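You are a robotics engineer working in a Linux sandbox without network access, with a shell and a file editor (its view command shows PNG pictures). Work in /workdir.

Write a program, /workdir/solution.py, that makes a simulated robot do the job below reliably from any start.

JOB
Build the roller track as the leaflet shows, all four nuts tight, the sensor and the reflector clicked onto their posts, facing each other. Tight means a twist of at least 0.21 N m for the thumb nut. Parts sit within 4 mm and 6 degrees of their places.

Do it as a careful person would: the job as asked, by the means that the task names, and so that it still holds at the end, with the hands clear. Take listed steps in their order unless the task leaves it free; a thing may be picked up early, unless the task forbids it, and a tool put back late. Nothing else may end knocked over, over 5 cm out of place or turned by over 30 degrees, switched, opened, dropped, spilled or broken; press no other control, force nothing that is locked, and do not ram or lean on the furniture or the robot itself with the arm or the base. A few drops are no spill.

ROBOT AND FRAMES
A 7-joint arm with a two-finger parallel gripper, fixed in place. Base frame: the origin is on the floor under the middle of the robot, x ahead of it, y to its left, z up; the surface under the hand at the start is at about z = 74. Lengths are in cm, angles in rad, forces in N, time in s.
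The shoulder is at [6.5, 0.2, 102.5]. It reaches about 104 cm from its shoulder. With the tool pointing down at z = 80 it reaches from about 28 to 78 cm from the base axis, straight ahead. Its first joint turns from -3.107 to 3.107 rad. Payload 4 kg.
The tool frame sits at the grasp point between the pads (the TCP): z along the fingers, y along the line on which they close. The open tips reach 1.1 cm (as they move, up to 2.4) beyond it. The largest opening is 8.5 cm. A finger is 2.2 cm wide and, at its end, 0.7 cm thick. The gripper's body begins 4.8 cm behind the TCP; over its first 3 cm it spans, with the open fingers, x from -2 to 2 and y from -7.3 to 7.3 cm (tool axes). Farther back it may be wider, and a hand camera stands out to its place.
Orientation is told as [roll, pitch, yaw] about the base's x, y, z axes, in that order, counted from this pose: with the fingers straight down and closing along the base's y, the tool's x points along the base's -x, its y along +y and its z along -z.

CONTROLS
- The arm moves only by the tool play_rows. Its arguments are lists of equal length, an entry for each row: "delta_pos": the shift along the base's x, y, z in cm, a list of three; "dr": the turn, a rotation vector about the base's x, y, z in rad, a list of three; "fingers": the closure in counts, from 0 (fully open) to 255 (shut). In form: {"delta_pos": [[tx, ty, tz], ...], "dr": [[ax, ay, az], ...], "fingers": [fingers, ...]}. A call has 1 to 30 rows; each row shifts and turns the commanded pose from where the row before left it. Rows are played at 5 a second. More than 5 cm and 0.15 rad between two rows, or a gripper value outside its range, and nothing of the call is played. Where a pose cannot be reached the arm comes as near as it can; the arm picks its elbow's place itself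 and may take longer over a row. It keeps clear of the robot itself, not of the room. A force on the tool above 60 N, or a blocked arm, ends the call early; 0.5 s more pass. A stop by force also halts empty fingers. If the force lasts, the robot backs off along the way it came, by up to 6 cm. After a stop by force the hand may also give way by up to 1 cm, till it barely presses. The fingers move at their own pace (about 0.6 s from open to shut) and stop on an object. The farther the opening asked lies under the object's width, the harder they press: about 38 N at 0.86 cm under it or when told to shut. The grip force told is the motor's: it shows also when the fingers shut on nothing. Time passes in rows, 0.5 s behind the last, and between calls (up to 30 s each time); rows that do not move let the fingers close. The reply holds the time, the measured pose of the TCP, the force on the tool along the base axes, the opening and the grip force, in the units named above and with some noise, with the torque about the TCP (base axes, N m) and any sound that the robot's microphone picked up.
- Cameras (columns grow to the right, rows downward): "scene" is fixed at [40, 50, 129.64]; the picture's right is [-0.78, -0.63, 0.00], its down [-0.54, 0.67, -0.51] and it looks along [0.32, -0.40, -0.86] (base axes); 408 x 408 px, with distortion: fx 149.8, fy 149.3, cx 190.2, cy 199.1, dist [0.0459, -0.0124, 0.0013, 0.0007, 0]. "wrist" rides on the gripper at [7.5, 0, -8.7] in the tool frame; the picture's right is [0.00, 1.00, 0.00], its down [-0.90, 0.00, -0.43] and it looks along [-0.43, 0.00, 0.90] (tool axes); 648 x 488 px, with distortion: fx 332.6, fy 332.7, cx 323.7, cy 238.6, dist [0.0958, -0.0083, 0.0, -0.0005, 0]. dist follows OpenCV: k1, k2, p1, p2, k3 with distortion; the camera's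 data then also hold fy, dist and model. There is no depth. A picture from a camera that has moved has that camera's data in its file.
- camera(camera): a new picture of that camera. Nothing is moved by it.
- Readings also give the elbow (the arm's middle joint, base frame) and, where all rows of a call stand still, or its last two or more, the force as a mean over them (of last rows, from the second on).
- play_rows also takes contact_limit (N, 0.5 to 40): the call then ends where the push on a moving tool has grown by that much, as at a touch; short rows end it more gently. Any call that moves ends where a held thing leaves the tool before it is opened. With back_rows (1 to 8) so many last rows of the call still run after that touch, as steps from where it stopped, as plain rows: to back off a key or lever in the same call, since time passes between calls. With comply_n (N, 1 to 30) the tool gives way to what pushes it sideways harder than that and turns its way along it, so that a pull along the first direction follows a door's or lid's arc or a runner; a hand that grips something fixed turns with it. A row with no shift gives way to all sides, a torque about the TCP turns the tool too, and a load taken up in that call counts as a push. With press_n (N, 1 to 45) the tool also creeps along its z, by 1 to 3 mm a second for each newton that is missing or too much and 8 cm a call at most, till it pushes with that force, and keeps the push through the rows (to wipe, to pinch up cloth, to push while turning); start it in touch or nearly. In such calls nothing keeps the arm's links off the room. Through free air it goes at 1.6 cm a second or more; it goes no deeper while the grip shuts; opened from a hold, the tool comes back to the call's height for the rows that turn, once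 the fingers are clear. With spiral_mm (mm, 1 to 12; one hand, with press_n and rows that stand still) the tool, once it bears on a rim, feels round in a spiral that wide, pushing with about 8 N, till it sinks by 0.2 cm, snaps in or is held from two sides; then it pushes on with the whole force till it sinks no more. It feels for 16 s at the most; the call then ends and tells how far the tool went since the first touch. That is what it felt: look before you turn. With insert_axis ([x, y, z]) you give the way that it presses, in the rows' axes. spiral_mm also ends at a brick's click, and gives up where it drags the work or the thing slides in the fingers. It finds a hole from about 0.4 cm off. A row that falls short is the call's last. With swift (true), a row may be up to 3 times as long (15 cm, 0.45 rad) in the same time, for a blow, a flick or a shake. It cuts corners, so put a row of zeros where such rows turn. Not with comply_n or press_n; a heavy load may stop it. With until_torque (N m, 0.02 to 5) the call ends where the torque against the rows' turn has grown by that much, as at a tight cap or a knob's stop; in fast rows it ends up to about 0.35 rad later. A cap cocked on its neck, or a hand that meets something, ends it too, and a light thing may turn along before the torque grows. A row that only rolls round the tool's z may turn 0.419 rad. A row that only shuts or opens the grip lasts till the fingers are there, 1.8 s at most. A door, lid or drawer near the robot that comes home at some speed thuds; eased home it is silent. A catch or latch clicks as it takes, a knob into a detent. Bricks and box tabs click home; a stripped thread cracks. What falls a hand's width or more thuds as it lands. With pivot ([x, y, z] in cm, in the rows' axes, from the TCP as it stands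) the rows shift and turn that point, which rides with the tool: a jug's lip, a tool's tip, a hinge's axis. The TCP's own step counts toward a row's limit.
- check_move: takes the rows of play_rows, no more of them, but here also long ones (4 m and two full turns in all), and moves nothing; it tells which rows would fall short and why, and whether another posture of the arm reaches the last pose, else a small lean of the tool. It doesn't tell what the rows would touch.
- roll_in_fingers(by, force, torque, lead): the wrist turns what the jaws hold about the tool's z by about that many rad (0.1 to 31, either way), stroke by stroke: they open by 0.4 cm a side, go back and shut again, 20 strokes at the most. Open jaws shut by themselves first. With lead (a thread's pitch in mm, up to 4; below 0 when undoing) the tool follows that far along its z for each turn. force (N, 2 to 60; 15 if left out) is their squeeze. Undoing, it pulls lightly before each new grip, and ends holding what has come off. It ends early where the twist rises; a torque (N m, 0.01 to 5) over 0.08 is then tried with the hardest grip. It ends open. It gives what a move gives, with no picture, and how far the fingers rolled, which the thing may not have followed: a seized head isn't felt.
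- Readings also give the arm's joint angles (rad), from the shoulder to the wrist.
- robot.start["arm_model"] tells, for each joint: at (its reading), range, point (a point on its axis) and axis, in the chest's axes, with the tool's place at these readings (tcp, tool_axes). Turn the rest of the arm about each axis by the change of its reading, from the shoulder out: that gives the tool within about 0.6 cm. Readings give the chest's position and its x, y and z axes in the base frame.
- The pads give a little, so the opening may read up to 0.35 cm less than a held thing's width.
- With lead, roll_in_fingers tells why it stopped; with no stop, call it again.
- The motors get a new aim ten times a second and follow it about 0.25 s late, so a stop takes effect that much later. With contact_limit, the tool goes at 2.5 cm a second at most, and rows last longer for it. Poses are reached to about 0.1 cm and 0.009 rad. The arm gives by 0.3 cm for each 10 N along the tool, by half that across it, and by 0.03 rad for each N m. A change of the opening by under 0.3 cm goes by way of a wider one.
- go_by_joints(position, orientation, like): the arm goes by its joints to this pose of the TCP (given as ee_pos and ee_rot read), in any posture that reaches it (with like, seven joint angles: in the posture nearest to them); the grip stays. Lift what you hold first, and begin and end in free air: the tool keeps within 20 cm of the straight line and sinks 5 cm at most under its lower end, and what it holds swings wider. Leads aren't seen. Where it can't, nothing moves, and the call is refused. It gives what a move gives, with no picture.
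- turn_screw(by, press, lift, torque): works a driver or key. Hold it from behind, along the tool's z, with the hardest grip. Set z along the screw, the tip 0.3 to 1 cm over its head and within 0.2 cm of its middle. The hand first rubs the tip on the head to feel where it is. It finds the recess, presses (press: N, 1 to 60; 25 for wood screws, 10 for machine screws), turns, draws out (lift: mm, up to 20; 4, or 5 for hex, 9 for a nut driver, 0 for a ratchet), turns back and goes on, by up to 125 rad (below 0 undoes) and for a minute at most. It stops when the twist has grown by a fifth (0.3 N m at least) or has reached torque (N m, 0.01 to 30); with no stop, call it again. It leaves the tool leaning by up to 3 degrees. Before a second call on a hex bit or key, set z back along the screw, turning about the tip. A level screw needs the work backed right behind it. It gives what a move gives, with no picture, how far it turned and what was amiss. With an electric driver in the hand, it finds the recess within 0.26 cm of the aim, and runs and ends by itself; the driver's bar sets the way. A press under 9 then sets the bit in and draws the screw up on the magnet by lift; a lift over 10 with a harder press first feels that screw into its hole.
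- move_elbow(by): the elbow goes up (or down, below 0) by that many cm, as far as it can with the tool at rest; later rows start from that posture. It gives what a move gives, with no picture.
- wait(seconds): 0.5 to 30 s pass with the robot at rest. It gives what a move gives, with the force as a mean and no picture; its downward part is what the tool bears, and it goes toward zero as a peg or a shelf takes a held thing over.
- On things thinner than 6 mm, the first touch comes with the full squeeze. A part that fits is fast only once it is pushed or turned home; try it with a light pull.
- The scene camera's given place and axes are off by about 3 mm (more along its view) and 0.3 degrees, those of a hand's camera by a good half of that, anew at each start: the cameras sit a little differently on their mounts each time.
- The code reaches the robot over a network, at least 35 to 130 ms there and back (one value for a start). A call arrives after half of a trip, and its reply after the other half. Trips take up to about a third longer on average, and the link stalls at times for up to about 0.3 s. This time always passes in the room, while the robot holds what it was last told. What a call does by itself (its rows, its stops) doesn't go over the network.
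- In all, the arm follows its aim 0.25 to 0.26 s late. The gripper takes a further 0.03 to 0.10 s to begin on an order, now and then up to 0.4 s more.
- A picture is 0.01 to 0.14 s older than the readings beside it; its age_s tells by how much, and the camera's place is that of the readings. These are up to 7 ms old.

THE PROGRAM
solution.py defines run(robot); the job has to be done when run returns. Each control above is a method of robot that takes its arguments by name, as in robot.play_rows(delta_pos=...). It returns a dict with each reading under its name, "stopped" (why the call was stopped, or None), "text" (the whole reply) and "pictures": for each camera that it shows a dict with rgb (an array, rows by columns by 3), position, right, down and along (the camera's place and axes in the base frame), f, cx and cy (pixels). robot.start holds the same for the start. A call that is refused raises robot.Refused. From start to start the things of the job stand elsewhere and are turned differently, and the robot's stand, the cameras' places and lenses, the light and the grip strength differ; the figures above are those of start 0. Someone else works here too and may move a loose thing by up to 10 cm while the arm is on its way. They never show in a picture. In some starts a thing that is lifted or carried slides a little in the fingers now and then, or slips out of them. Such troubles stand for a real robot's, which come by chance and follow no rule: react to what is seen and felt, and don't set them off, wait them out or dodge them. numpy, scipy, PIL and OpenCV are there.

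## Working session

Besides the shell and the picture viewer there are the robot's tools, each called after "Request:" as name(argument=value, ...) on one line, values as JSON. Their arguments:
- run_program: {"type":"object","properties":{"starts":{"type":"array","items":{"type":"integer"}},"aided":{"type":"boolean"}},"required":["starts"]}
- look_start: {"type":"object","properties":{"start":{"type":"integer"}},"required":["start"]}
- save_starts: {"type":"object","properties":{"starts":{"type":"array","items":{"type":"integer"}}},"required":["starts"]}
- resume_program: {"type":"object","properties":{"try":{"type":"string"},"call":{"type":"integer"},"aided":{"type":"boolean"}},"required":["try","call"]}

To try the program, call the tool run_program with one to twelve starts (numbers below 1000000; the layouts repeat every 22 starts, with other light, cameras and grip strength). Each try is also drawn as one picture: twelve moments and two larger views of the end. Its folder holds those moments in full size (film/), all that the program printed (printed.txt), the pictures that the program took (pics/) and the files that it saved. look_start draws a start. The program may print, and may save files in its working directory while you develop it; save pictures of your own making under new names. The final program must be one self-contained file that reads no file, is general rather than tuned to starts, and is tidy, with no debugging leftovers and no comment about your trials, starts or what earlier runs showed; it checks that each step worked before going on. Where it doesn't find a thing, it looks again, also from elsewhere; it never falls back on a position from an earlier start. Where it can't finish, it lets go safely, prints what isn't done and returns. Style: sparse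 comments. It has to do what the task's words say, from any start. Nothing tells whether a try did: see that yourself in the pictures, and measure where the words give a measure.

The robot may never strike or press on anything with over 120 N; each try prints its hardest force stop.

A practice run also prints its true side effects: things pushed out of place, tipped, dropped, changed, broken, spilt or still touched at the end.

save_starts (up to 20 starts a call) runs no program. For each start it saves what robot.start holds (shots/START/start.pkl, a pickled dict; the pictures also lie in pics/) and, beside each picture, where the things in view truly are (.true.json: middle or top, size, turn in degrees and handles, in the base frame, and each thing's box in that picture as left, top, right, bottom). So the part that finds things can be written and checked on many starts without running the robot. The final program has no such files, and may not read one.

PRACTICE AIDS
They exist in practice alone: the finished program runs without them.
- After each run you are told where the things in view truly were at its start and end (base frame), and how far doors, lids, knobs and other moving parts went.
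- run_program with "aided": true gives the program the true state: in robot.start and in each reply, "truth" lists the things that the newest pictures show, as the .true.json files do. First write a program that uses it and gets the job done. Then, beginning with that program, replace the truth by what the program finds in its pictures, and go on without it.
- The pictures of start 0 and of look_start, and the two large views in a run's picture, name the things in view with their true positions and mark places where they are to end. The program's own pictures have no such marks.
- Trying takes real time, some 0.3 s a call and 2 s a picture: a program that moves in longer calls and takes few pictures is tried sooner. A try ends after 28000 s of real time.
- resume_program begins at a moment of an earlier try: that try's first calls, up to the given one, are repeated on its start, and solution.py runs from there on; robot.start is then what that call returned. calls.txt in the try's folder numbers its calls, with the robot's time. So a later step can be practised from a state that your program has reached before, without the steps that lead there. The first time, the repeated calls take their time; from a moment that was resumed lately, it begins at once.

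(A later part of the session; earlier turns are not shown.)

```bash
cd /workdir; ls; wc -l src/*.py solution.py
```

```text
pics
runs
shots
solution.py
src
start0
tools
view
   184 src/a_geometry.py
    90 src/b_parts.py
   368 src/c_vision.py
   187 src/d_arm.py
   188 src/e_planner.py
   320 src/f_bench.py
   211 src/g_job.py
  1548 solution.py
  3096 total
```

```bash
cd /workdir; python tools/mk.py clean; md5sum solution.py; awk 'length>120' solution.py | wc -l; cat src/a_geometry.py src/b_parts.py
```

```text
1548 lines
88c7acb2eec220ed8be33827ac5f1a72  solution.py
0
"""Builds the roller track of the leaflet. Lengths in cm, angles in rad; poses are 4x4 matrices."""
import contextlib
import functools
import itertools
from collections import namedtuple

import cv2
import numpy as np
from numpy import pi
from numpy.linalg import inv, norm
from scipy.spatial import ConvexHull, KDTree
from scipy.spatial.transform import Rotation

PALE, DARK, BLUE, YELLOW, RED, GREEN, BENCH = range(7)
X, Y, Z = np.eye(3)


# ---------------------------------------------------------------- geometry

def shift(x=0, y=0, z=0):
    pose = np.eye(4)
    pose[:3, 3] = x, y, z
    return pose


def turn(x=0, y=0, z=0):
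    pose = np.eye(4)
    pose[:3, :3] = cv2.Rodrigues(np.array([x, y, z], float))[0]
    return pose


def nudge(step):
    return shift(*step[:3]) @ turn(*step[3:])


def apply(pose, points):
    return points @ pose[:3, :3].T + pose[:3, 3]


def rotation_vector(pose):
    return Rotation.from_matrix(pose[:3, :3]).as_rotvec()


def angle_between(start, end):
    return norm(rotation_vector(end @ inv(start)))


def heading(vector):
    return np.arctan2(vector[1], vector[0])


def wrap(angle):
    return (angle + pi) % (2 * pi) - pi


def ramp(value, low, high):
    return np.clip((value - low) / (high - low), 0, 1)


def leans(pose):
    return 0.03 < abs(pose[2, 0]) < 0.7


def has_fallen(pose):
    return pose[2, 2] < 0.7


def both_ways(*values):
    return (0, *values, *(-value for value in values))


class Solid:
    """A box, or a round rod if an axis is given. A mark is only drawn on a face."""

    def __init__(self, colour, centre, size, axis=None, mark=False):
        self.colour, self.mark, self.round = colour, mark, axis is not None
        self.centre, self.half = np.array(centre, float), np.array(size, float) / 2
        u, v, w = np.roll(np.eye(3), -1 - (axis if self.round else int(np.argmin(size))), axis=0)
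        sides = 4 if not self.round else 24 if self.half @ u > 0.5 else 12
        angles = 2 * pi / sides * np.arange(sides)[:, None]
        normals = np.cos(angles) * u + np.sin(angles) * v
        ring = normals + np.roll(normals, 1, axis=0)
        ring = self.half * (ring / norm(ring[0]) * 1.005 if self.round else ring)
        low, high = self.centre + ring - self.half * w, self.centre + ring + self.half * w
        self.corners = np.vstack([low, high])
        self.normals = np.vstack([normals, -w, w])
        self.levels = (self.corners @ self.normals.T).max(axis=0)
        self.edges = []
        for i in range(sides):
            j = (i + 1) % sides
            self.edges += [(low[i], low[j], normals[i], -w, False), (high[i], high[j], normals[i], w, False)]
            if not mark:
                self.edges.append((low[i], high[i], normals[i - 1], normals[i], self.round))

    def contains(self, points):
        return (points @ self.normals.T < self.levels).all(axis=1)


class Shape:
    """A rigid thing made of solids; the first one gives its main colour.

    rest: height of its origin on the bench; spread: how far off a rough pose may be;
    guesses: poses near a rough one that are easily mistaken for it; symmetry: how many turns leave it the same;
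    falls: the turns by which it may lie fallen over.
    """

    def __init__(self, name, solids, rest, spread=(0.6, 0.6, 0.03, 0, 0, 0.04), guesses=(shift(),), symmetry=2,
                 falls=()):
        self.name, self.solids, self.colour = name, solids, solids[0].colour
        self.rest, self.spread, self.guesses, self.symmetry, self.falls = rest, spread, guesses, symmetry, falls
        self.bulk = [solid for solid in solids if not solid.mark]
        self.corners = np.vstack([solid.corners for solid in self.bulk])
        self.normals = np.vstack([solid.normals for solid in self.bulk])
        self.levels = np.concatenate([solid.levels for solid in self.bulk])
        self.first_face = np.cumsum([0] + [len(solid.levels) for solid in self.bulk[:-1]])
        rows = []
        for index, solid in enumerate(solids):
            for a, b, n1, n2, smooth in solid.edges:
                way = n1 if solid.mark else n1 + n2
                group = 4 * index + np.argmax([1.01 * way[0], -1.01 * way[0], way[1], -way[1]])
                count = max(1, int(norm(b - a) / 0.4))
                points = a + (b - a) * ((np.arange(count) + 0.5) / count)[:, None]
                for other in self.bulk:
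                    if other is not solid and not solid.mark:
                        for side in (n1 + n2, n1 - n2, n2 - n1):
                            points = points[~other.contains(points + 0.02 * side)]
                traits = np.r_[(b - a) / norm(b - a), n1, n2, smooth, solid.mark, solid.colour, group]
                rows += [np.r_[point, traits] for point in points]
        self.edges = np.array(rows)

    def hides(self, points, eye):
        rays = (eye - points) @ self.normals.T + 1e-9
        reach = (self.levels - 0.03 - points @ self.normals.T) / rays
        enter = np.maximum.reduceat(np.where(rays < 0, reach, 0), self.first_face, axis=1)
        leave = np.minimum.reduceat(np.where(rays > 0, reach, 1), self.first_face, axis=1)
        return (leave > np.maximum(enter, 0)).any(axis=1)

    def outline(self, eye):
        """Edge points seen from the eye: point, tangent, outward way, colour, whether on the silhouette, group."""
        points, tangent, n1, n2 = self.edges[:, :12].reshape(-1, 4, 3).transpose(1, 0, 2)
        smooth, mark = self.edges[:, 12:14].T > 0
        sight = eye - points
        sight /= norm(sight, axis=1)[:, None]
        c1, c2 = (sight * n1).sum(axis=1), (sight * n2).sum(axis=1)
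        rim = (c1 > 0) != (c2 > 0)
        shown = np.where(mark, c2 > 0.2, rim | (~smooth & (np.minimum(c1, c2) > 0.15)))
        shown &= norm(np.cross(sight, tangent), axis=1) > 0.2
        shown[shown] = ~self.hides(points[shown], eye)
        outward = np.where(mark[:, None], n1, n1 + n2)
        colour, group = self.edges[:, 14:].T.astype(int)
        return [a[shown] for a in (points, tangent, outward, colour, rim | mark, group)]

    def resting(self, stance):
        """The pose in which the shape, turned this way, rests on the level of the origin."""
        return shift(z=-apply(stance, self.corners)[:, 2].min()) @ stance

    def leeway(self, pose):
        """The spread at this pose: a thing that leans has no known height."""
        if has_fallen(pose):
            return (np.array([(0.5, 0.5, 0.03), (0, 0, 0.25)]) @ pose[:3, :3] ** 2).ravel()
        return self.spread + leans(pose) * np.array([0, 0, 0.2, 0, 0.03, 0])

    def distance(self, points):
        """Roughly how far outside the shape each point lies."""
        return np.min([(abs(points - solid.centre) - solid.half).max(axis=-1) for solid in self.bulk], axis=0)


class Thing:
    def __init__(self, shape, pose, quality=1.0):
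        self.shape, self.pose, self.quality = shape, pose, quality

    @property
    def place(self):
        return self.pose[:3, 3]

    def distance(self, points):
        return self.shape.distance(apply(inv(self.pose), points))


def merit(thing):
    """The quality of a fit, less what a leaning pose gains by its freedom alone."""
    return thing.quality - 0.06 * leans(thing.pose)


# ---------------------------------------------------------------- the kit

# Sizes are a little under true where edges are rounded.
# Frame axes: x towards the end stop, y towards the yellow post, z up from the bench.
SLOTS = -13.9 + 5.0 * np.arange(6)
BRAKE_SLOT = 4
STOP_SLOT = 14.4
STUDS = (-11.4, 8.6)
POST_X, POST_Y, POST_TOP = 0.6, 12.4, 6.78
BAR_Y, BAR_TOP, STUD_TOP = 9.0, 5.35, 8.9


def frame_shape():
    solids = []
    cuts = np.r_[-16.4, np.add.outer(SLOTS, (-0.55, 0.55)).ravel(), STOP_SLOT - 0.5, STOP_SLOT + 0.5, 16.4]
    for side, colour in ((1, YELLOW), (-1, RED)):
        y = side * BAR_Y
        solids.append(Solid(BLUE, (0, y, 2.17), (32.8, 2.6, 4.34)))
        solids += [Solid(BLUE, ((a + b) / 2, y, BAR_TOP - 0.6), (b - a, 2.6, 1.2)) for a, b in cuts.reshape(-1, 2)]
        solids += [Solid(PALE, (x, y, 7), (0.58, 0.58, 3.7), 2) for x in STUDS]
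        solids.append(Solid(colour, (POST_X, side * POST_Y, POST_TOP - 2.1), (1.6, 1.6, 4.2)))
        solids.append(Solid(PALE, (POST_X, side * POST_Y, 7.2), (0.8, 0.8, 1.2)))
        solids.append(Solid(PALE, (side * 12 - 1.4, 0, 1.07), (3, 15.6, 2.14)))
    guesses = [turn(z=yaw) @ shift(x) for yaw in (0, pi) for x in both_ways(2.5, 5, 7.5)]
    return Shape('frame', solids, 0, guesses=guesses)


def roller_shape(name, colour):
    solids = [Solid(colour, (0, 0, 0), (15, 2.5, 2.5), 0), Solid(PALE, (0, 0, 0), (18.2, 0.8, 0.8), 0)]
    guesses = [shift(z=-0.55)] + [shift(z=0.6) @ turn(y=lean) for lean in both_ways(0.12)]  # on the bench or the rack
    return Shape(name, solids, 1.8, (0.8, 0.5, 0.03, 0, 0, 0.04), guesses)


FRAME = frame_shape()
STEEL = roller_shape('steel roller', PALE)
BRAKE = roller_shape('brake roller', DARK)
ROLLERS = (STEEL, BRAKE)
QUARTER_TURNS = [turn(z=k * pi / 2) for k in range(4)]
SIDE_FALLS = (turn(x=pi / 2), turn(y=pi / 2), turn(y=-pi / 2), turn(x=pi))
PLUG_FALLS = (turn(x=-1.26), turn(x=-pi / 2) @ turn(z=0.57), turn(x=-pi / 2) @ turn(z=-0.57))
SOCKET = Solid(DARK, (0, 0, -2.08), (0.9, 0.9, 0.02), mark=True)
STOP = Shape('end stop', [Solid(YELLOW, (0, 0, 0), (14.94, 1.74, 5.44)),
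                          Solid(YELLOW, (0, 0, -1.55), (18.4, 0.6, 2.4))], 2.75, (1.2, 0.7, 0.03, 0, 0, 0.04))
RAIL = Shape('guide rail', [Solid(PALE, (0, 0, 0), (29, 2.4, 2.2)),
                            Solid(DARK, (-10, 0, 0), (0.8, 0.8, 2.2), 2, mark=True),
                            Solid(DARK, (10, 0, 0), (0.8, 0.8, 2.2), 2, mark=True)], 1.1)
NUT = Shape('thumb nut', [Solid(DARK, (0, 0, 0.17), (2.68, 2.68, 1.1), 2),
                          Solid(YELLOW, (0, 0, -0.625), (1.6, 1.6, 0.49), 2),
                          Solid(YELLOW, (0, 0, 0.78), (1.6, 1.6, 0.18), 2),
                          Solid(DARK, (0, 0, 0), (0.65, 0.65, 1.74), 2, mark=True)],
            0.87, (0.5, 0.5, 0.03, 0, 0, 0), symmetry=24, falls=(turn(x=pi / 2), turn(x=pi)))
SENSOR = Shape('light sensor', [Solid(YELLOW, (0, 0, 0), (2.96, 2.15, 4.15)),
                                Solid(PALE, (0, 1.4, 0.9), (0.7, 0.8, 0.7), 1),
                                Solid(DARK, (0, -1.1, 0.6), (2.3, 0.02, 2.3), mark=True),
                                Solid(GREEN, (0.7, 0.15, 2.12), (0.4, 0.4, 0.1), 2, mark=True), SOCKET],
               2.1, (0.5, 0.5, 0.03, 0, 0, 0.25), QUARTER_TURNS, symmetry=1, falls=SIDE_FALLS + PLUG_FALLS)
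REFLECTOR = Shape('reflector', [Solid(RED, (0, 0, 0), (3.53, 1.73, 4.14)),
                                Solid(PALE, (0, 0.9, 0.5), (3.15, 0.02, 2.6), mark=True), SOCKET],
                  2.1, (0.5, 0.5, 0.03, 0, 0, 0.25), QUARTER_TURNS, symmetry=1, falls=(*SIDE_FALLS, turn(x=-pi / 2)))
OPTICS = (SENSOR, REFLECTOR)
SMALL_PARTS = (NUT, *OPTICS)
LEAFLET = Shape('leaflet', [Solid(PALE, (0, 0.2, 14.85), (42, 0.4, 29.7))], 0.5, (2, 1, 1, 0, 0.04, 0.07))
STAND_STEPS = list(itertools.pairwise(np.r_[0, 0.5, 1, np.arange(1.5, 15.1, 1.5)]))
STAND = Shape('leaflet stand', [Solid(PALE, (0, 0, 0), (42, 19, 0.5))]
              + [Solid(DARK, (0, (a + b) / 2 - 9.5, 0.35 * a + 0.52 * b), (42, b - a, 0.7 * a + 1.04 * b))
                 for a, b in STAND_STEPS], 0.5)
RACK = Shape('roller rack', [Solid(YELLOW, (x, 0, 1.3), (1.4, 31.6, 2.6)) for x in (-5, 5)], 0)
RACK_SEATS = 5.5 * (np.arange(6) - 2.5)
SNAG = Shape('something felt', [Solid(DARK, (0, 0, 0), (1.4, 1.4, 0.2))], 0)
LEAFLET_LEAN = -pi / 6
GOOD_FIT, POOR_FIT, NO_FIT = 0.36, 0.22, 0.15
TIGHT, PITCH = 0.21, 1.0  # N m, mm
FINAL_TWISTS = (0.35, 0.4, 0.45, 0.45)  # well over TIGHT, since the wrist's stop answers to peaks
TALLEST_PART = 5.5
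RELEASE = 0.8  # how far the fingers open to let go

# pose: in frame axes; entry: how far over its place the part first meets the frame.
Place = namedtuple('Place', 'name shape pose entry')
ACROSS = turn(z=pi / 2)
PLACES = (
    [Place(f'roller {k + 1}', BRAKE if k == BRAKE_SLOT else STEEL, shift(x, 0, 4.75) @ ACROSS, 1.85)
     for k, x in enumerate(SLOTS)]
    + [Place('end stop', STOP, shift(STOP_SLOT, 0, 5.7) @ ACROSS, 2.4)]
    + [Place(f'rail {k + 1}', RAIL, shift(np.mean(STUDS), y, 6.45), 3.55) for k, y in enumerate((BAR_Y, -BAR_Y))]
    + [Place(f'nut {k + 1}', NUT, shift(x, y, 8.42), 1.35)
       for k, (y, x) in enumerate(itertools.product((BAR_Y, -BAR_Y), STUDS))]
    + [Place('reflector', REFLECTOR, shift(POST_X, -POST_Y, 8.9), 1.0),
       Place('sensor', SENSOR, shift(POST_X, POST_Y, 8.9), 1.0)])
```

```bash
cd /workdir; cat src/c_vision.py
```

```text
# ---------------------------------------------------------------- pictures

def finger_reach(width):
    """How far the finger tips stand beyond the TCP at this opening."""
    return np.sqrt(5.715 ** 2 - (width / 2 - 0.5) ** 2) - 3.27


def gripper_pieces(width):
    """Corner points of the convex pieces of the gripper, in tool axes."""
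    y, z = width / 2, finger_reach(width)
    outlines = ((1.1, ((y, z), (y + 0.75, z), (y + 0.75, z - 3.8), (y, z - 3.8))),
                (1.1, ((y + 0.5, z - 0.9), (y + 1.1, z - 1.3), (y + 1.7, z - 3.8), (y + 0.5, z - 3.8))),
                (1.9, ((y + 0.15, z - 4), (y + 1.5, z - 3.8), (y + 3.1, z - 4.7), (6.9, -7.5), (0.7, -8))),
                (3.7, ((0, -6.6), (4.3, -6.6), (4.3, -13), (0, -13))))
    return [np.array([(x, side * a, b) for x in (-half, half) for a, b in outline])
            for side in (-1, 1) for half, outline in outlines]


def camera_pose(data):
    u, _, v = np.linalg.svd(np.c_[data['right'], data['down'], data['along']])
    pose = shift(*data['position'])
    pose[:3, :3] = u @ v
    return pose


class Lens:
    """What holds for all pictures of the hand camera: its place on the tool, the error of that, and the bench's hue."""

    def __init__(self, on_tool):
        self.on_tool, self.mount = on_tool, np.eye(4)
        self.margin = 31
        self.bench_hue = None


Edges = namedtuple('Edges', 'pixels normal colour rim group mirroring jacobian')
Edges.__doc__ = 'mirroring: for how many pixels inward the surface may show the colours round about.'


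class Picture:
    def __init__(self, data, lens, width):
        self.lens, self.told_pose = lens, camera_pose(data)
        self.tool = self.told_pose @ inv(lens.on_tool)
        self.focal = np.array([data['f'], data.get('fy', data['f'])])
        self.middle = np.array([data['cx'], data['cy']])
        self.distortion = data.get('dist', np.zeros(5))
        self.rgb = cv2.GaussianBlur(np.asarray(data['rgb'], np.float32), (0, 0), 0.7)
        self.size = np.array(self.rgb.shape[1::-1])
        self.free = self.unmasked([apply(self.tool, piece) for piece in gripper_pieces(width)], lens.margin)
        self.tints = self.classify()

    @property
    def pose(self):
        return self.told_pose @ self.lens.mount

    def classify(self):
        """Share of each colour class in each pixel, judged against the bench."""
        logs = np.log(self.rgb + 6)
        red, blue, light = logs[..., 0] - logs[..., 1], logs[..., 2] - logs[..., 1], logs.mean(axis=2)
        if self.lens.bench_hue is None:
            warm = self.free & (red - blue > 0.25) & (blue > -0.6) & (red < 0.5)
            self.lens.bench_hue = np.median(red[warm]), np.median(blue[warm])
        red, blue = red - self.lens.bench_hue[0], blue - self.lens.bench_hue[1]
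        bench = self.free & (np.hypot(red, blue) < 0.08)
        light = light - np.percentile(light[bench if bench.mean() > 0.02 else self.free], 60)
        cool = (blue - red) / 2
        grey = ramp(cool, 0.08, 0.15) * ramp(cool, 0.36, 0.29)
        tints = (grey * ramp(light, -0.8, -0.3),
                 ramp(cool, 0.04, 0.14) * ramp(cool, 0.42, 0.34) * ramp(light, -0.1, -0.5),
                 ramp(cool, 0.28, 0.35) * ramp(blue, 0.1, 0.2),
                 ramp(blue, -0.15, -0.45) * ramp(abs(red + 0.05), 0.45, 0.3),
                 ramp(red, 0.15, 0.4),
                 ramp(red, -0.25, -0.45) * ramp(blue, 0.15, 0),
                 ramp(np.hypot(red, blue), 0.18, 0.1) * ramp(light, -1.3, -0.9))
        return (255 * np.array(tints)).astype(np.uint8)

    def project(self, points):
        q = apply(inv(self.pose), points)
        x, y = np.moveaxis(np.clip(q[..., :2] / np.maximum(q[..., 2:], 0.05), -1.6, 1.6), -1, 0)
        k1, k2, p1, p2, k3 = self.distortion
        r = x * x + y * y
        gain = 1 + r * (k1 + r * (k2 + r * k3))
        bent = x * gain + 2 * p1 * x * y + p2 * (r + 2 * x * x), y * gain + p1 * (r + 2 * y * y) + 2 * p2 * x * y
        return np.stack(bent, axis=-1) * self.focal + self.middle

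    def unmasked(self, pieces, margin):
        """The pixels that none of these convex pieces covers."""
        mask = np.zeros(self.size[::-1], np.uint8)
        for corners in pieces:
            pairs = np.array(list(itertools.combinations(corners[::1 + len(corners) // 20], 2)))
            dense = np.concatenate([pairs[:, 0] + s * (pairs[:, 1] - pairs[:, 0]) for s in (0, 0.3, 0.7, 1)])
            cv2.fillConvexPoly(mask, cv2.convexHull(np.int32(self.project(dense).round())), 1)
        mask[[0, -1]] = mask[:, [0, -1]] = 1
        return cv2.dilate(mask, np.ones((margin, margin), np.uint8)) == 0

    def indices(self, pixels):
        return np.moveaxis(np.clip(pixels + 0.5, 0, self.size - 1).astype(int), -1, 0)[::-1]

    def at(self, image, pixels):
        return image[(..., *self.indices(pixels))]

    def edge_samples(self, shape, pose, others):
        """Where the shape's edges fall, and how they move with its pose and with the camera's mount."""
        camera = self.pose
        eye = camera[:3, 3]
        outline = shape.outline(apply(inv(pose), eye))
        points = apply(pose, outline[0])
        pixels = self.project(points)
        keep = self.at(self.free, pixels)
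        for other in others:
            back = inv(other.pose)
            keep[keep] = ~other.shape.hides(apply(back, points[keep]), apply(back, eye))
        points, pixels, local, tangent, outward, colour, rim, group = (a[keep] for a in (points, pixels, *outline))
        slopes = np.stack([(self.project(points + 0.01 * axis) - pixels) / 0.01 for axis in pose[:3, :3].T], axis=2)
        normal = np.einsum('nij,nj->ni', slopes, tangent)[:, ::-1] * (1, -1)
        normal /= norm(normal, axis=1)[:, None]
        normal *= np.where(np.einsum('ni,nij,nj->n', normal, slopes, outward) < 0, -1, 1)[:, None]
        pull = np.einsum('ni,nij->nj', normal, slopes)
        push = -pull @ pose[:3, :3].T @ camera[:3, :3]
        jacobian = np.c_[pull, np.cross(local, pull), push, np.cross(apply(inv(camera), points), push)]
        mirroring = (shape is STEEL) * (group < 4) * 0.5 * norm(pull, axis=1)
        return Edges(pixels, normal, colour, rim, group, mirroring, jacobian)

    def edge_scores(self, edges, span):
        """Along each normal, in half pixels: how well an edge there suits the colour, and its exact offset."""
        offsets = np.arange(-2 * span - 6, 2 * span + 7) / 2
        spots = (edges.pixels[:, None] + offsets[:, None] * edges.normal[:, None]).astype(np.float32)
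        rgb = cv2.remap(self.rgb, spots, None, cv2.INTER_CUBIC, borderMode=cv2.BORDER_REPLICATE)
        slope = norm(rgb[:, 7:-3] - rgb[:, 3:-7], axis=2)
        before, slope, after = slope[:, :-2], slope[:, 1:-1], slope[:, 2:]
        peak = (slope > before) & (slope >= after) & self.at(self.free, spots[:, 6:-6])
        exact = offsets[6:-6] + 0.25 * (before - after) / np.minimum(before - 2 * slope + after, -1e-3)
        tint, deep = (self.tints[(edges.colour[:, None], *self.indices(some))] / 255
                      for some in (spots, spots - (edges.mirroring[:, None] * edges.normal)[:, None]))
        inner = np.max([tint[:, :-12], tint[:, 3:-9], deep[:, 3:-9]], axis=0)
        outer = np.minimum(tint[:, 12:], tint[:, 9:-3])
        suits = np.where(edges.rim[:, None], (0.25 + 0.75 * inner) * (1 - 0.6 * outer), 0.1 + 0.25 * (inner + outer))
        contrast = ramp((slope - 3) / (rgb[:, 6:-6].mean(axis=2) + 30), 0, 0.2)
        return peak * contrast * suits, exact


def fit(shape, pose, pictures, spread, others=(), mount_spread=(0,) * 6):
    """Moves the shape, within the spread along and about its own axes, until its edges lie on the pictures'."""
    spread = np.r_[spread, mount_spread]
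    rng = np.random.default_rng(0)
    moved = np.zeros(12)
    for search in (1, 0.25, 0, 0):
        samples = [picture.edge_samples(shape, pose, others) for picture in pictures]
        edges = Edges(*map(np.concatenate, zip(*samples)))
        if len(edges.pixels) < 12:
            return Thing(shape, pose, 0.0)
        jacobian = edges.jacobian * spread
        span = int(np.clip(2 * search * np.percentile(norm(jacobian, axis=1), 95), 3, 45))
        scores, exact = map(np.vstack, zip(*[picture.edge_scores(sample, span)
                                             for picture, sample in zip(pictures, samples) if len(sample.pixels)]))
        step = coarse_step(scores, jacobian, moved, search, rng) if search else np.zeros(12)
        for width in (1.5, 1.0, 0.7, 0.7):
            misses = exact - (jacobian @ step)[:, None]
            weights = scores / (1 + (misses / width) ** 2) ** 2
            best = np.arange(len(scores)), weights.argmax(axis=1)
            weighted = jacobian.T * weights[best] * 0.5
            step += np.linalg.solve(weighted @ jacobian + np.eye(12), weighted @ misses[best] - moved - step)
        moved += step
        pose = pose @ nudge((step * spread)[:6])
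        pictures[0].lens.mount = pictures[0].lens.mount @ nudge((step * spread)[6:])
    found = (scores * ramp(abs(misses), 2, 1)).max(axis=1)
    weights = np.where(edges.rim, 1, 0.3) / np.sqrt(np.bincount(edges.group)[edges.group])
    return Thing(shape, pose, float(found @ weights / weights.sum()))


def coarse_step(scores, jacobian, moved, search, rng):
    """Cross-entropy search for the step that brings most edge points onto good edges."""
    chosen = slice(None, None, 1 + len(scores) // 500)
    scores, jacobian = scores[chosen].astype(np.float32), jacobian[chosen]
    middle, rows = scores.shape[1] // 2, np.arange(len(scores))
    steps = search * rng.standard_normal((500, 12))
    for share in (0.12, 0.08, 0.05, 0.03, 0.02):
        blur = max(2.0, share * middle)
        soft = cv2.GaussianBlur(scores, (2 * int(3 * blur) + 1, 1), blur, borderType=cv2.BORDER_CONSTANT)
        soft = np.minimum(soft * blur * 2.5, cv2.dilate(scores, np.ones((1, 2 * int(3 * blur) + 1))))
        columns = np.clip(middle + 0.5 + 2 * steps @ jacobian.T, 0, 2 * middle).astype(int)
        merit = soft[rows, columns].mean(axis=1) - 0.002 * ((steps + moved) ** 2).sum(axis=1)
        elite = steps[np.argsort(-merit)[:30]]
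        mixes = rng.integers(0, 30, (2, 270))
        steps = np.vstack([elite, elite[mixes[0] // 2] + 0.5 * rng.standard_normal((270, 1)) * (
            elite[mixes[1]] - elite[mixes[0]]) + 0.3 * elite.std(axis=0) * rng.standard_normal((270, 12))])
        sweeps = np.linspace(-2, 2, 41)[:, None, None] * search * np.eye(12)[:6]
        steps = np.vstack([steps, (elite[0] + sweeps).reshape(-1, 12)])
    return elite[0]


class Tabletop:
    """The bench top: its height, its outline and bare spots once seen, and the kinds that may lie upset on it."""

    def __init__(self, height):
        self.height, self.sides, self.bare = height, np.array([[0.0, 0.0, -999.0]]), None
        self.upset = set()

    def guesses(self, shape, pose):
        """The poses in which a thing may rest about here."""
        base = shift(*pose[:2, 3], self.height) @ turn(z=heading(pose[:, 0]))
        falls = [shape.resting(fall) for fall in shape.falls if shape in self.upset]
        return ([base @ shift(z=shape.rest) @ guess for guess in shape.guesses]
                + [base @ turn(z=k * pi / 4) @ fall for fall in falls for k in range(8)])

    def grid(self, centre, radius, cell, over=0.0):
        steps = np.arange(-radius, radius + cell, cell)
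        return np.stack(np.broadcast_arrays(centre[0] + steps, centre[1] + steps[:, None], self.height + over), axis=2)

    def depth(self, points):
        """How far inside the outline the points lie."""
        return -(points[..., :2] @ self.sides[:, :2].T + self.sides[:, 2]).max(axis=-1)

    def trace(self, pictures, known):
        grid = self.grid((0, 0), 130, 1)
        (bare,), _ = top_view(pictures, known, (BENCH,), grid)
        mask = cv2.morphologyEx(np.uint8(bare > 0.6), cv2.MORPH_OPEN, np.ones((3, 3)))
        _, patches, sizes, _ = cv2.connectedComponentsWithStats(mask)
        self.sides = ConvexHull(grid[patches == 1 + sizes[1:, cv2.CC_STAT_AREA].argmax(), :2]).equations

    def note_bare(self, pictures, known):
        """Keeps the points, 1 cm apart, at which there is only bench under the known things."""
        grid = self.grid((0, 0), 90, 1)
        (bare,), seen = top_view(pictures, known, (BENCH,), grid)
        self.bare = grid[(self.depth(grid) > 2) & (cv2.blur(np.float32(bare + ~seen), (5, 5)) > 0.75)]


def top_view(pictures, known, colours, grid):
    """The share of each colour at the grid's points, averaged over the pictures that show them."""
    covers = [apply(thing.pose, solid.corners) for thing in known for solid in thing.shape.bulk]
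    total, views = np.zeros(1), 0
    for picture in pictures:
        pixels = picture.project(grid)
        seen = picture.at(picture.free & picture.unmasked(covers, 3), pixels)
        total = total + seen * picture.at(np.array([cv2.blur(picture.tints[c], (3, 3)) for c in colours]), pixels)
        views = views + seen
    return np.float32(total / np.maximum(views, 1) / 255), views > 0


def candidates(shape, pictures, known, table, centre, radius):
    """Poses at which the shape's footprint best matches its colour, with bench round about."""
    cell = 0.5
    grid = table.grid(centre, radius, cell, shape.rest + shape.solids[0].centre[2])
    (colour, bare), seen = top_view(pictures, known, (shape.colour, BENCH), grid)
    seen &= table.depth(grid) > -0.3
    if shape is NUT or shape in table.upset:
        colour = seen * (1 - bare + colour) / 2
    reach = int(norm(shape.corners[:, :2], axis=1).max() / cell) + 8
    offsets = np.arange(-reach, reach + 1) * cell
    plane = np.stack(np.broadcast_arrays(offsets, offsets[:, None], 0), axis=2)
    footprint = [solid for solid in shape.bulk if solid.colour == shape.colour][:None if shape is FRAME else 1]

    def mean(image, weights):
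        return cv2.filter2D(np.float32(image), -1, weights / weights.sum(), borderType=cv2.BORDER_CONSTANT)

    best, best_yaw = np.zeros((2, *seen.shape))
    for yaw in np.linspace(0, pi, 1 if shape is NUT else 3 * reach // 2, endpoint=False):
        local = apply(turn(z=-yaw), plane)
        outside = np.min([(abs(local - s.centre) - s.half)[..., :2].max(axis=2) for s in footprint], axis=0)
        inner, ring = ramp(outside, 0.1, -0.4), ramp(outside, 0.3, 0.8) * ramp(outside, 1.8, 1.3)
        around = ramp(outside, 0.8, 1.3) * ramp(outside, 3.5, 3)
        response = mean(colour, inner) - mean(np.where(seen, colour, 0.4), ring)
        response *= ramp(mean(np.where(seen, bare, 0.6), around), 0.1, 0.45)
        best_yaw[response > best] = yaw
        best = np.maximum(best, response)
    best[~seen | (norm(grid[..., :2], axis=2) > 108)] = 0
    while best.max() > 0.2:
        peak = np.unravel_index(best.argmax(), best.shape)
        pose = shift(*grid[peak]) @ turn(z=best_yaw[peak])
        yield pose
        half = abs(shape.corners).max(axis=0)
        best[(abs(apply(inv(pose), grid))[..., :2] < (0.8 * half[0] + 1, half[1] + 1)).all(axis=2)] = 0


def refit(shape, poses, pictures, others, slack=1.0):
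    """The best fit of a resting thing near one of these poses."""
    best = max((fit(shape, pose, pictures, slack * shape.leeway(pose), others) for pose in poses), key=merit)
    if best.quality > 0.2:
        best = max(best, fit(shape, best.pose, pictures, slack * shape.leeway(best.pose), others), key=merit)
    return best


def cross_check(thing, picture, others, table):
    """Tries the poses that look much the same for a long part: further along its length, or along the line of sight."""
    shape, sight = thing.shape, thing.place - picture.pose[:3, 3]
    rivals = []
    if shape in ROLLERS:
        guesses = [shift(*sight[:2] * (guess[2, 3] - thing.place[2]) / sight[2]) @ guess
                   for guess in table.guesses(shape, thing.pose)]
        rivals.append(refit(shape, guesses, [picture], others, slack=0.6))
    if shape not in SMALL_PARTS:
        rivals.append(refit(shape, [thing.pose @ shift(x) for x in range(-10, 11, 2) if x], [picture], others))
    return max([rival for rival in rivals if merit(rival) > merit(thing) + 0.08], key=merit, default=thing)


def detect(shape, count, pictures, known, table, centre, radius):
    found = []
    for pose in itertools.islice(candidates(shape, pictures, known, table, centre, radius), count + 4):
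        thing = refit(shape, table.guesses(shape, pose), pictures, known)
        apart = all(other.distance(thing.place) > 0.5 for other in found + list(known))
        if thing.quality > GOOD_FIT and apart and table.depth(thing.place) > -0.3:
            found.append(thing)
    return sorted(found, key=merit, reverse=True)[:count]


def detect_stand(pictures, known, table, centre):
    """The stand on which the leaflet leans, in a list that is empty if it isn't seen."""
    for foot in itertools.islice(candidates(STAND, pictures, known, table, centre, 65), 6):
        foot[2, 3] = table.height + STAND.rest
        if foot[:2, 1] @ (foot[:2, 3] - centre[:2]) < 0:
            foot = foot @ turn(z=pi)
        leaflet = refit(LEAFLET, [foot @ shift(y=-9.5) @ turn(x=LEAFLET_LEAN)], pictures, known)
        if leaflet.quality > 0.6:
            return [Thing(STAND, leaflet.pose @ turn(x=-LEAFLET_LEAN) @ shift(y=9.5))]
    return []


def detect_rack(pictures, known, table):
    """The rack, found from the rollers that lie level on it, in a list that is empty if there are none."""
    racked = [thing for thing in known if thing.shape in ROLLERS and thing.place[2] > table.height + 2]
    level = [thing for thing in racked if not leans(thing.pose)]
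    if not level:
        return []
    middle = min(level, key=lambda thing: sum(abs(apply(inv(thing.pose), other.place)[0]) for other in level))
    base = shift(*middle.place[:2], table.height) @ turn(z=heading(middle.pose[:, 0]))
    combs = np.array([[(x, y, 1.2) for y in np.arange(-15.5, 16, 0.5)] for x in (-5, 5)])

    def doubt(pose):
        (bare,), _ = top_view(pictures, known, (BENCH,), apply(pose, combs))
        return bare.mean() + sum(abs(apply(inv(pose), thing.place)[1]) > 15 for thing in racked)

    return [Thing(RACK, min((base @ shift(y=seat) for seat in RACK_SEATS), key=doubt))]


def mottle(shape, pose, picture):
    """How much the colour varies within the faces and the marks of a box in this pose."""
    body, *marks = shape.solids
    shown = body.normals @ apply(inv(pose), picture.pose[:3, 3]) > body.levels
    patches = [body.corners[face] for face in (body.corners @ body.normals.T > body.levels - 0.01).T[shown]]
    patches += [mark.corners for mark in marks if shown[np.argmax(body.normals @ mark.centre - body.levels)]]
    labels = np.zeros(picture.free.shape, np.uint8)
    for label, corners in enumerate(patches, 1):
        cv2.fillConvexPoly(labels, cv2.convexHull(np.int32(picture.project(apply(pose, corners)).round())), label)
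    labels *= picture.free & (cv2.erode(labels, np.ones((5, 5))) > 0)
    return sum(np.log(np.maximum(picture.rgb[labels == label], 0) + 20).var(axis=0).sum() * (labels == label).sum()
               for label in np.unique(labels) if label)


def right_way_round(thing, pictures):
    """Of the four poses in which a box has the same outline, the one that best explains its colours."""
    poses = [thing.pose @ turn(*pi * axis) for axis in (0 * X, X, Y, Z)]
    mottles = np.array([sum(mottle(thing.shape, pose, picture) for picture in pictures) for pose in poses])
    return Thing(thing.shape, poses[np.argmin(mottles * (0.93, 1, 1, 1))], thing.quality)


def facing(thing, picture):
    """1 if the window of the sensor or reflector is where its pose puts it, -1 if opposite, 0 if neither side shows."""
    window = next(solid for solid in thing.shape.solids if solid.mark)
    patch = window.centre + 0.6 * window.half * list(itertools.product(np.linspace(-1, 1, 7), [0], (-1, 0, 1)))
    for side, pose in ((1, thing.pose), (-1, thing.pose @ turn(z=pi))):
        eye = apply(inv(pose), picture.pose[:3, 3]) - window.centre
        pixels = picture.project(apply(pose, patch))
        pixels = pixels[picture.at(picture.free, pixels)]
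        if eye[1] * np.sign(window.centre[1]) > 0.25 * norm(eye) and len(pixels) > 8:
            plain = picture.at(picture.tints[thing.shape.colour], pixels).mean() > 128
            return -side if plain else side
    return 0
```

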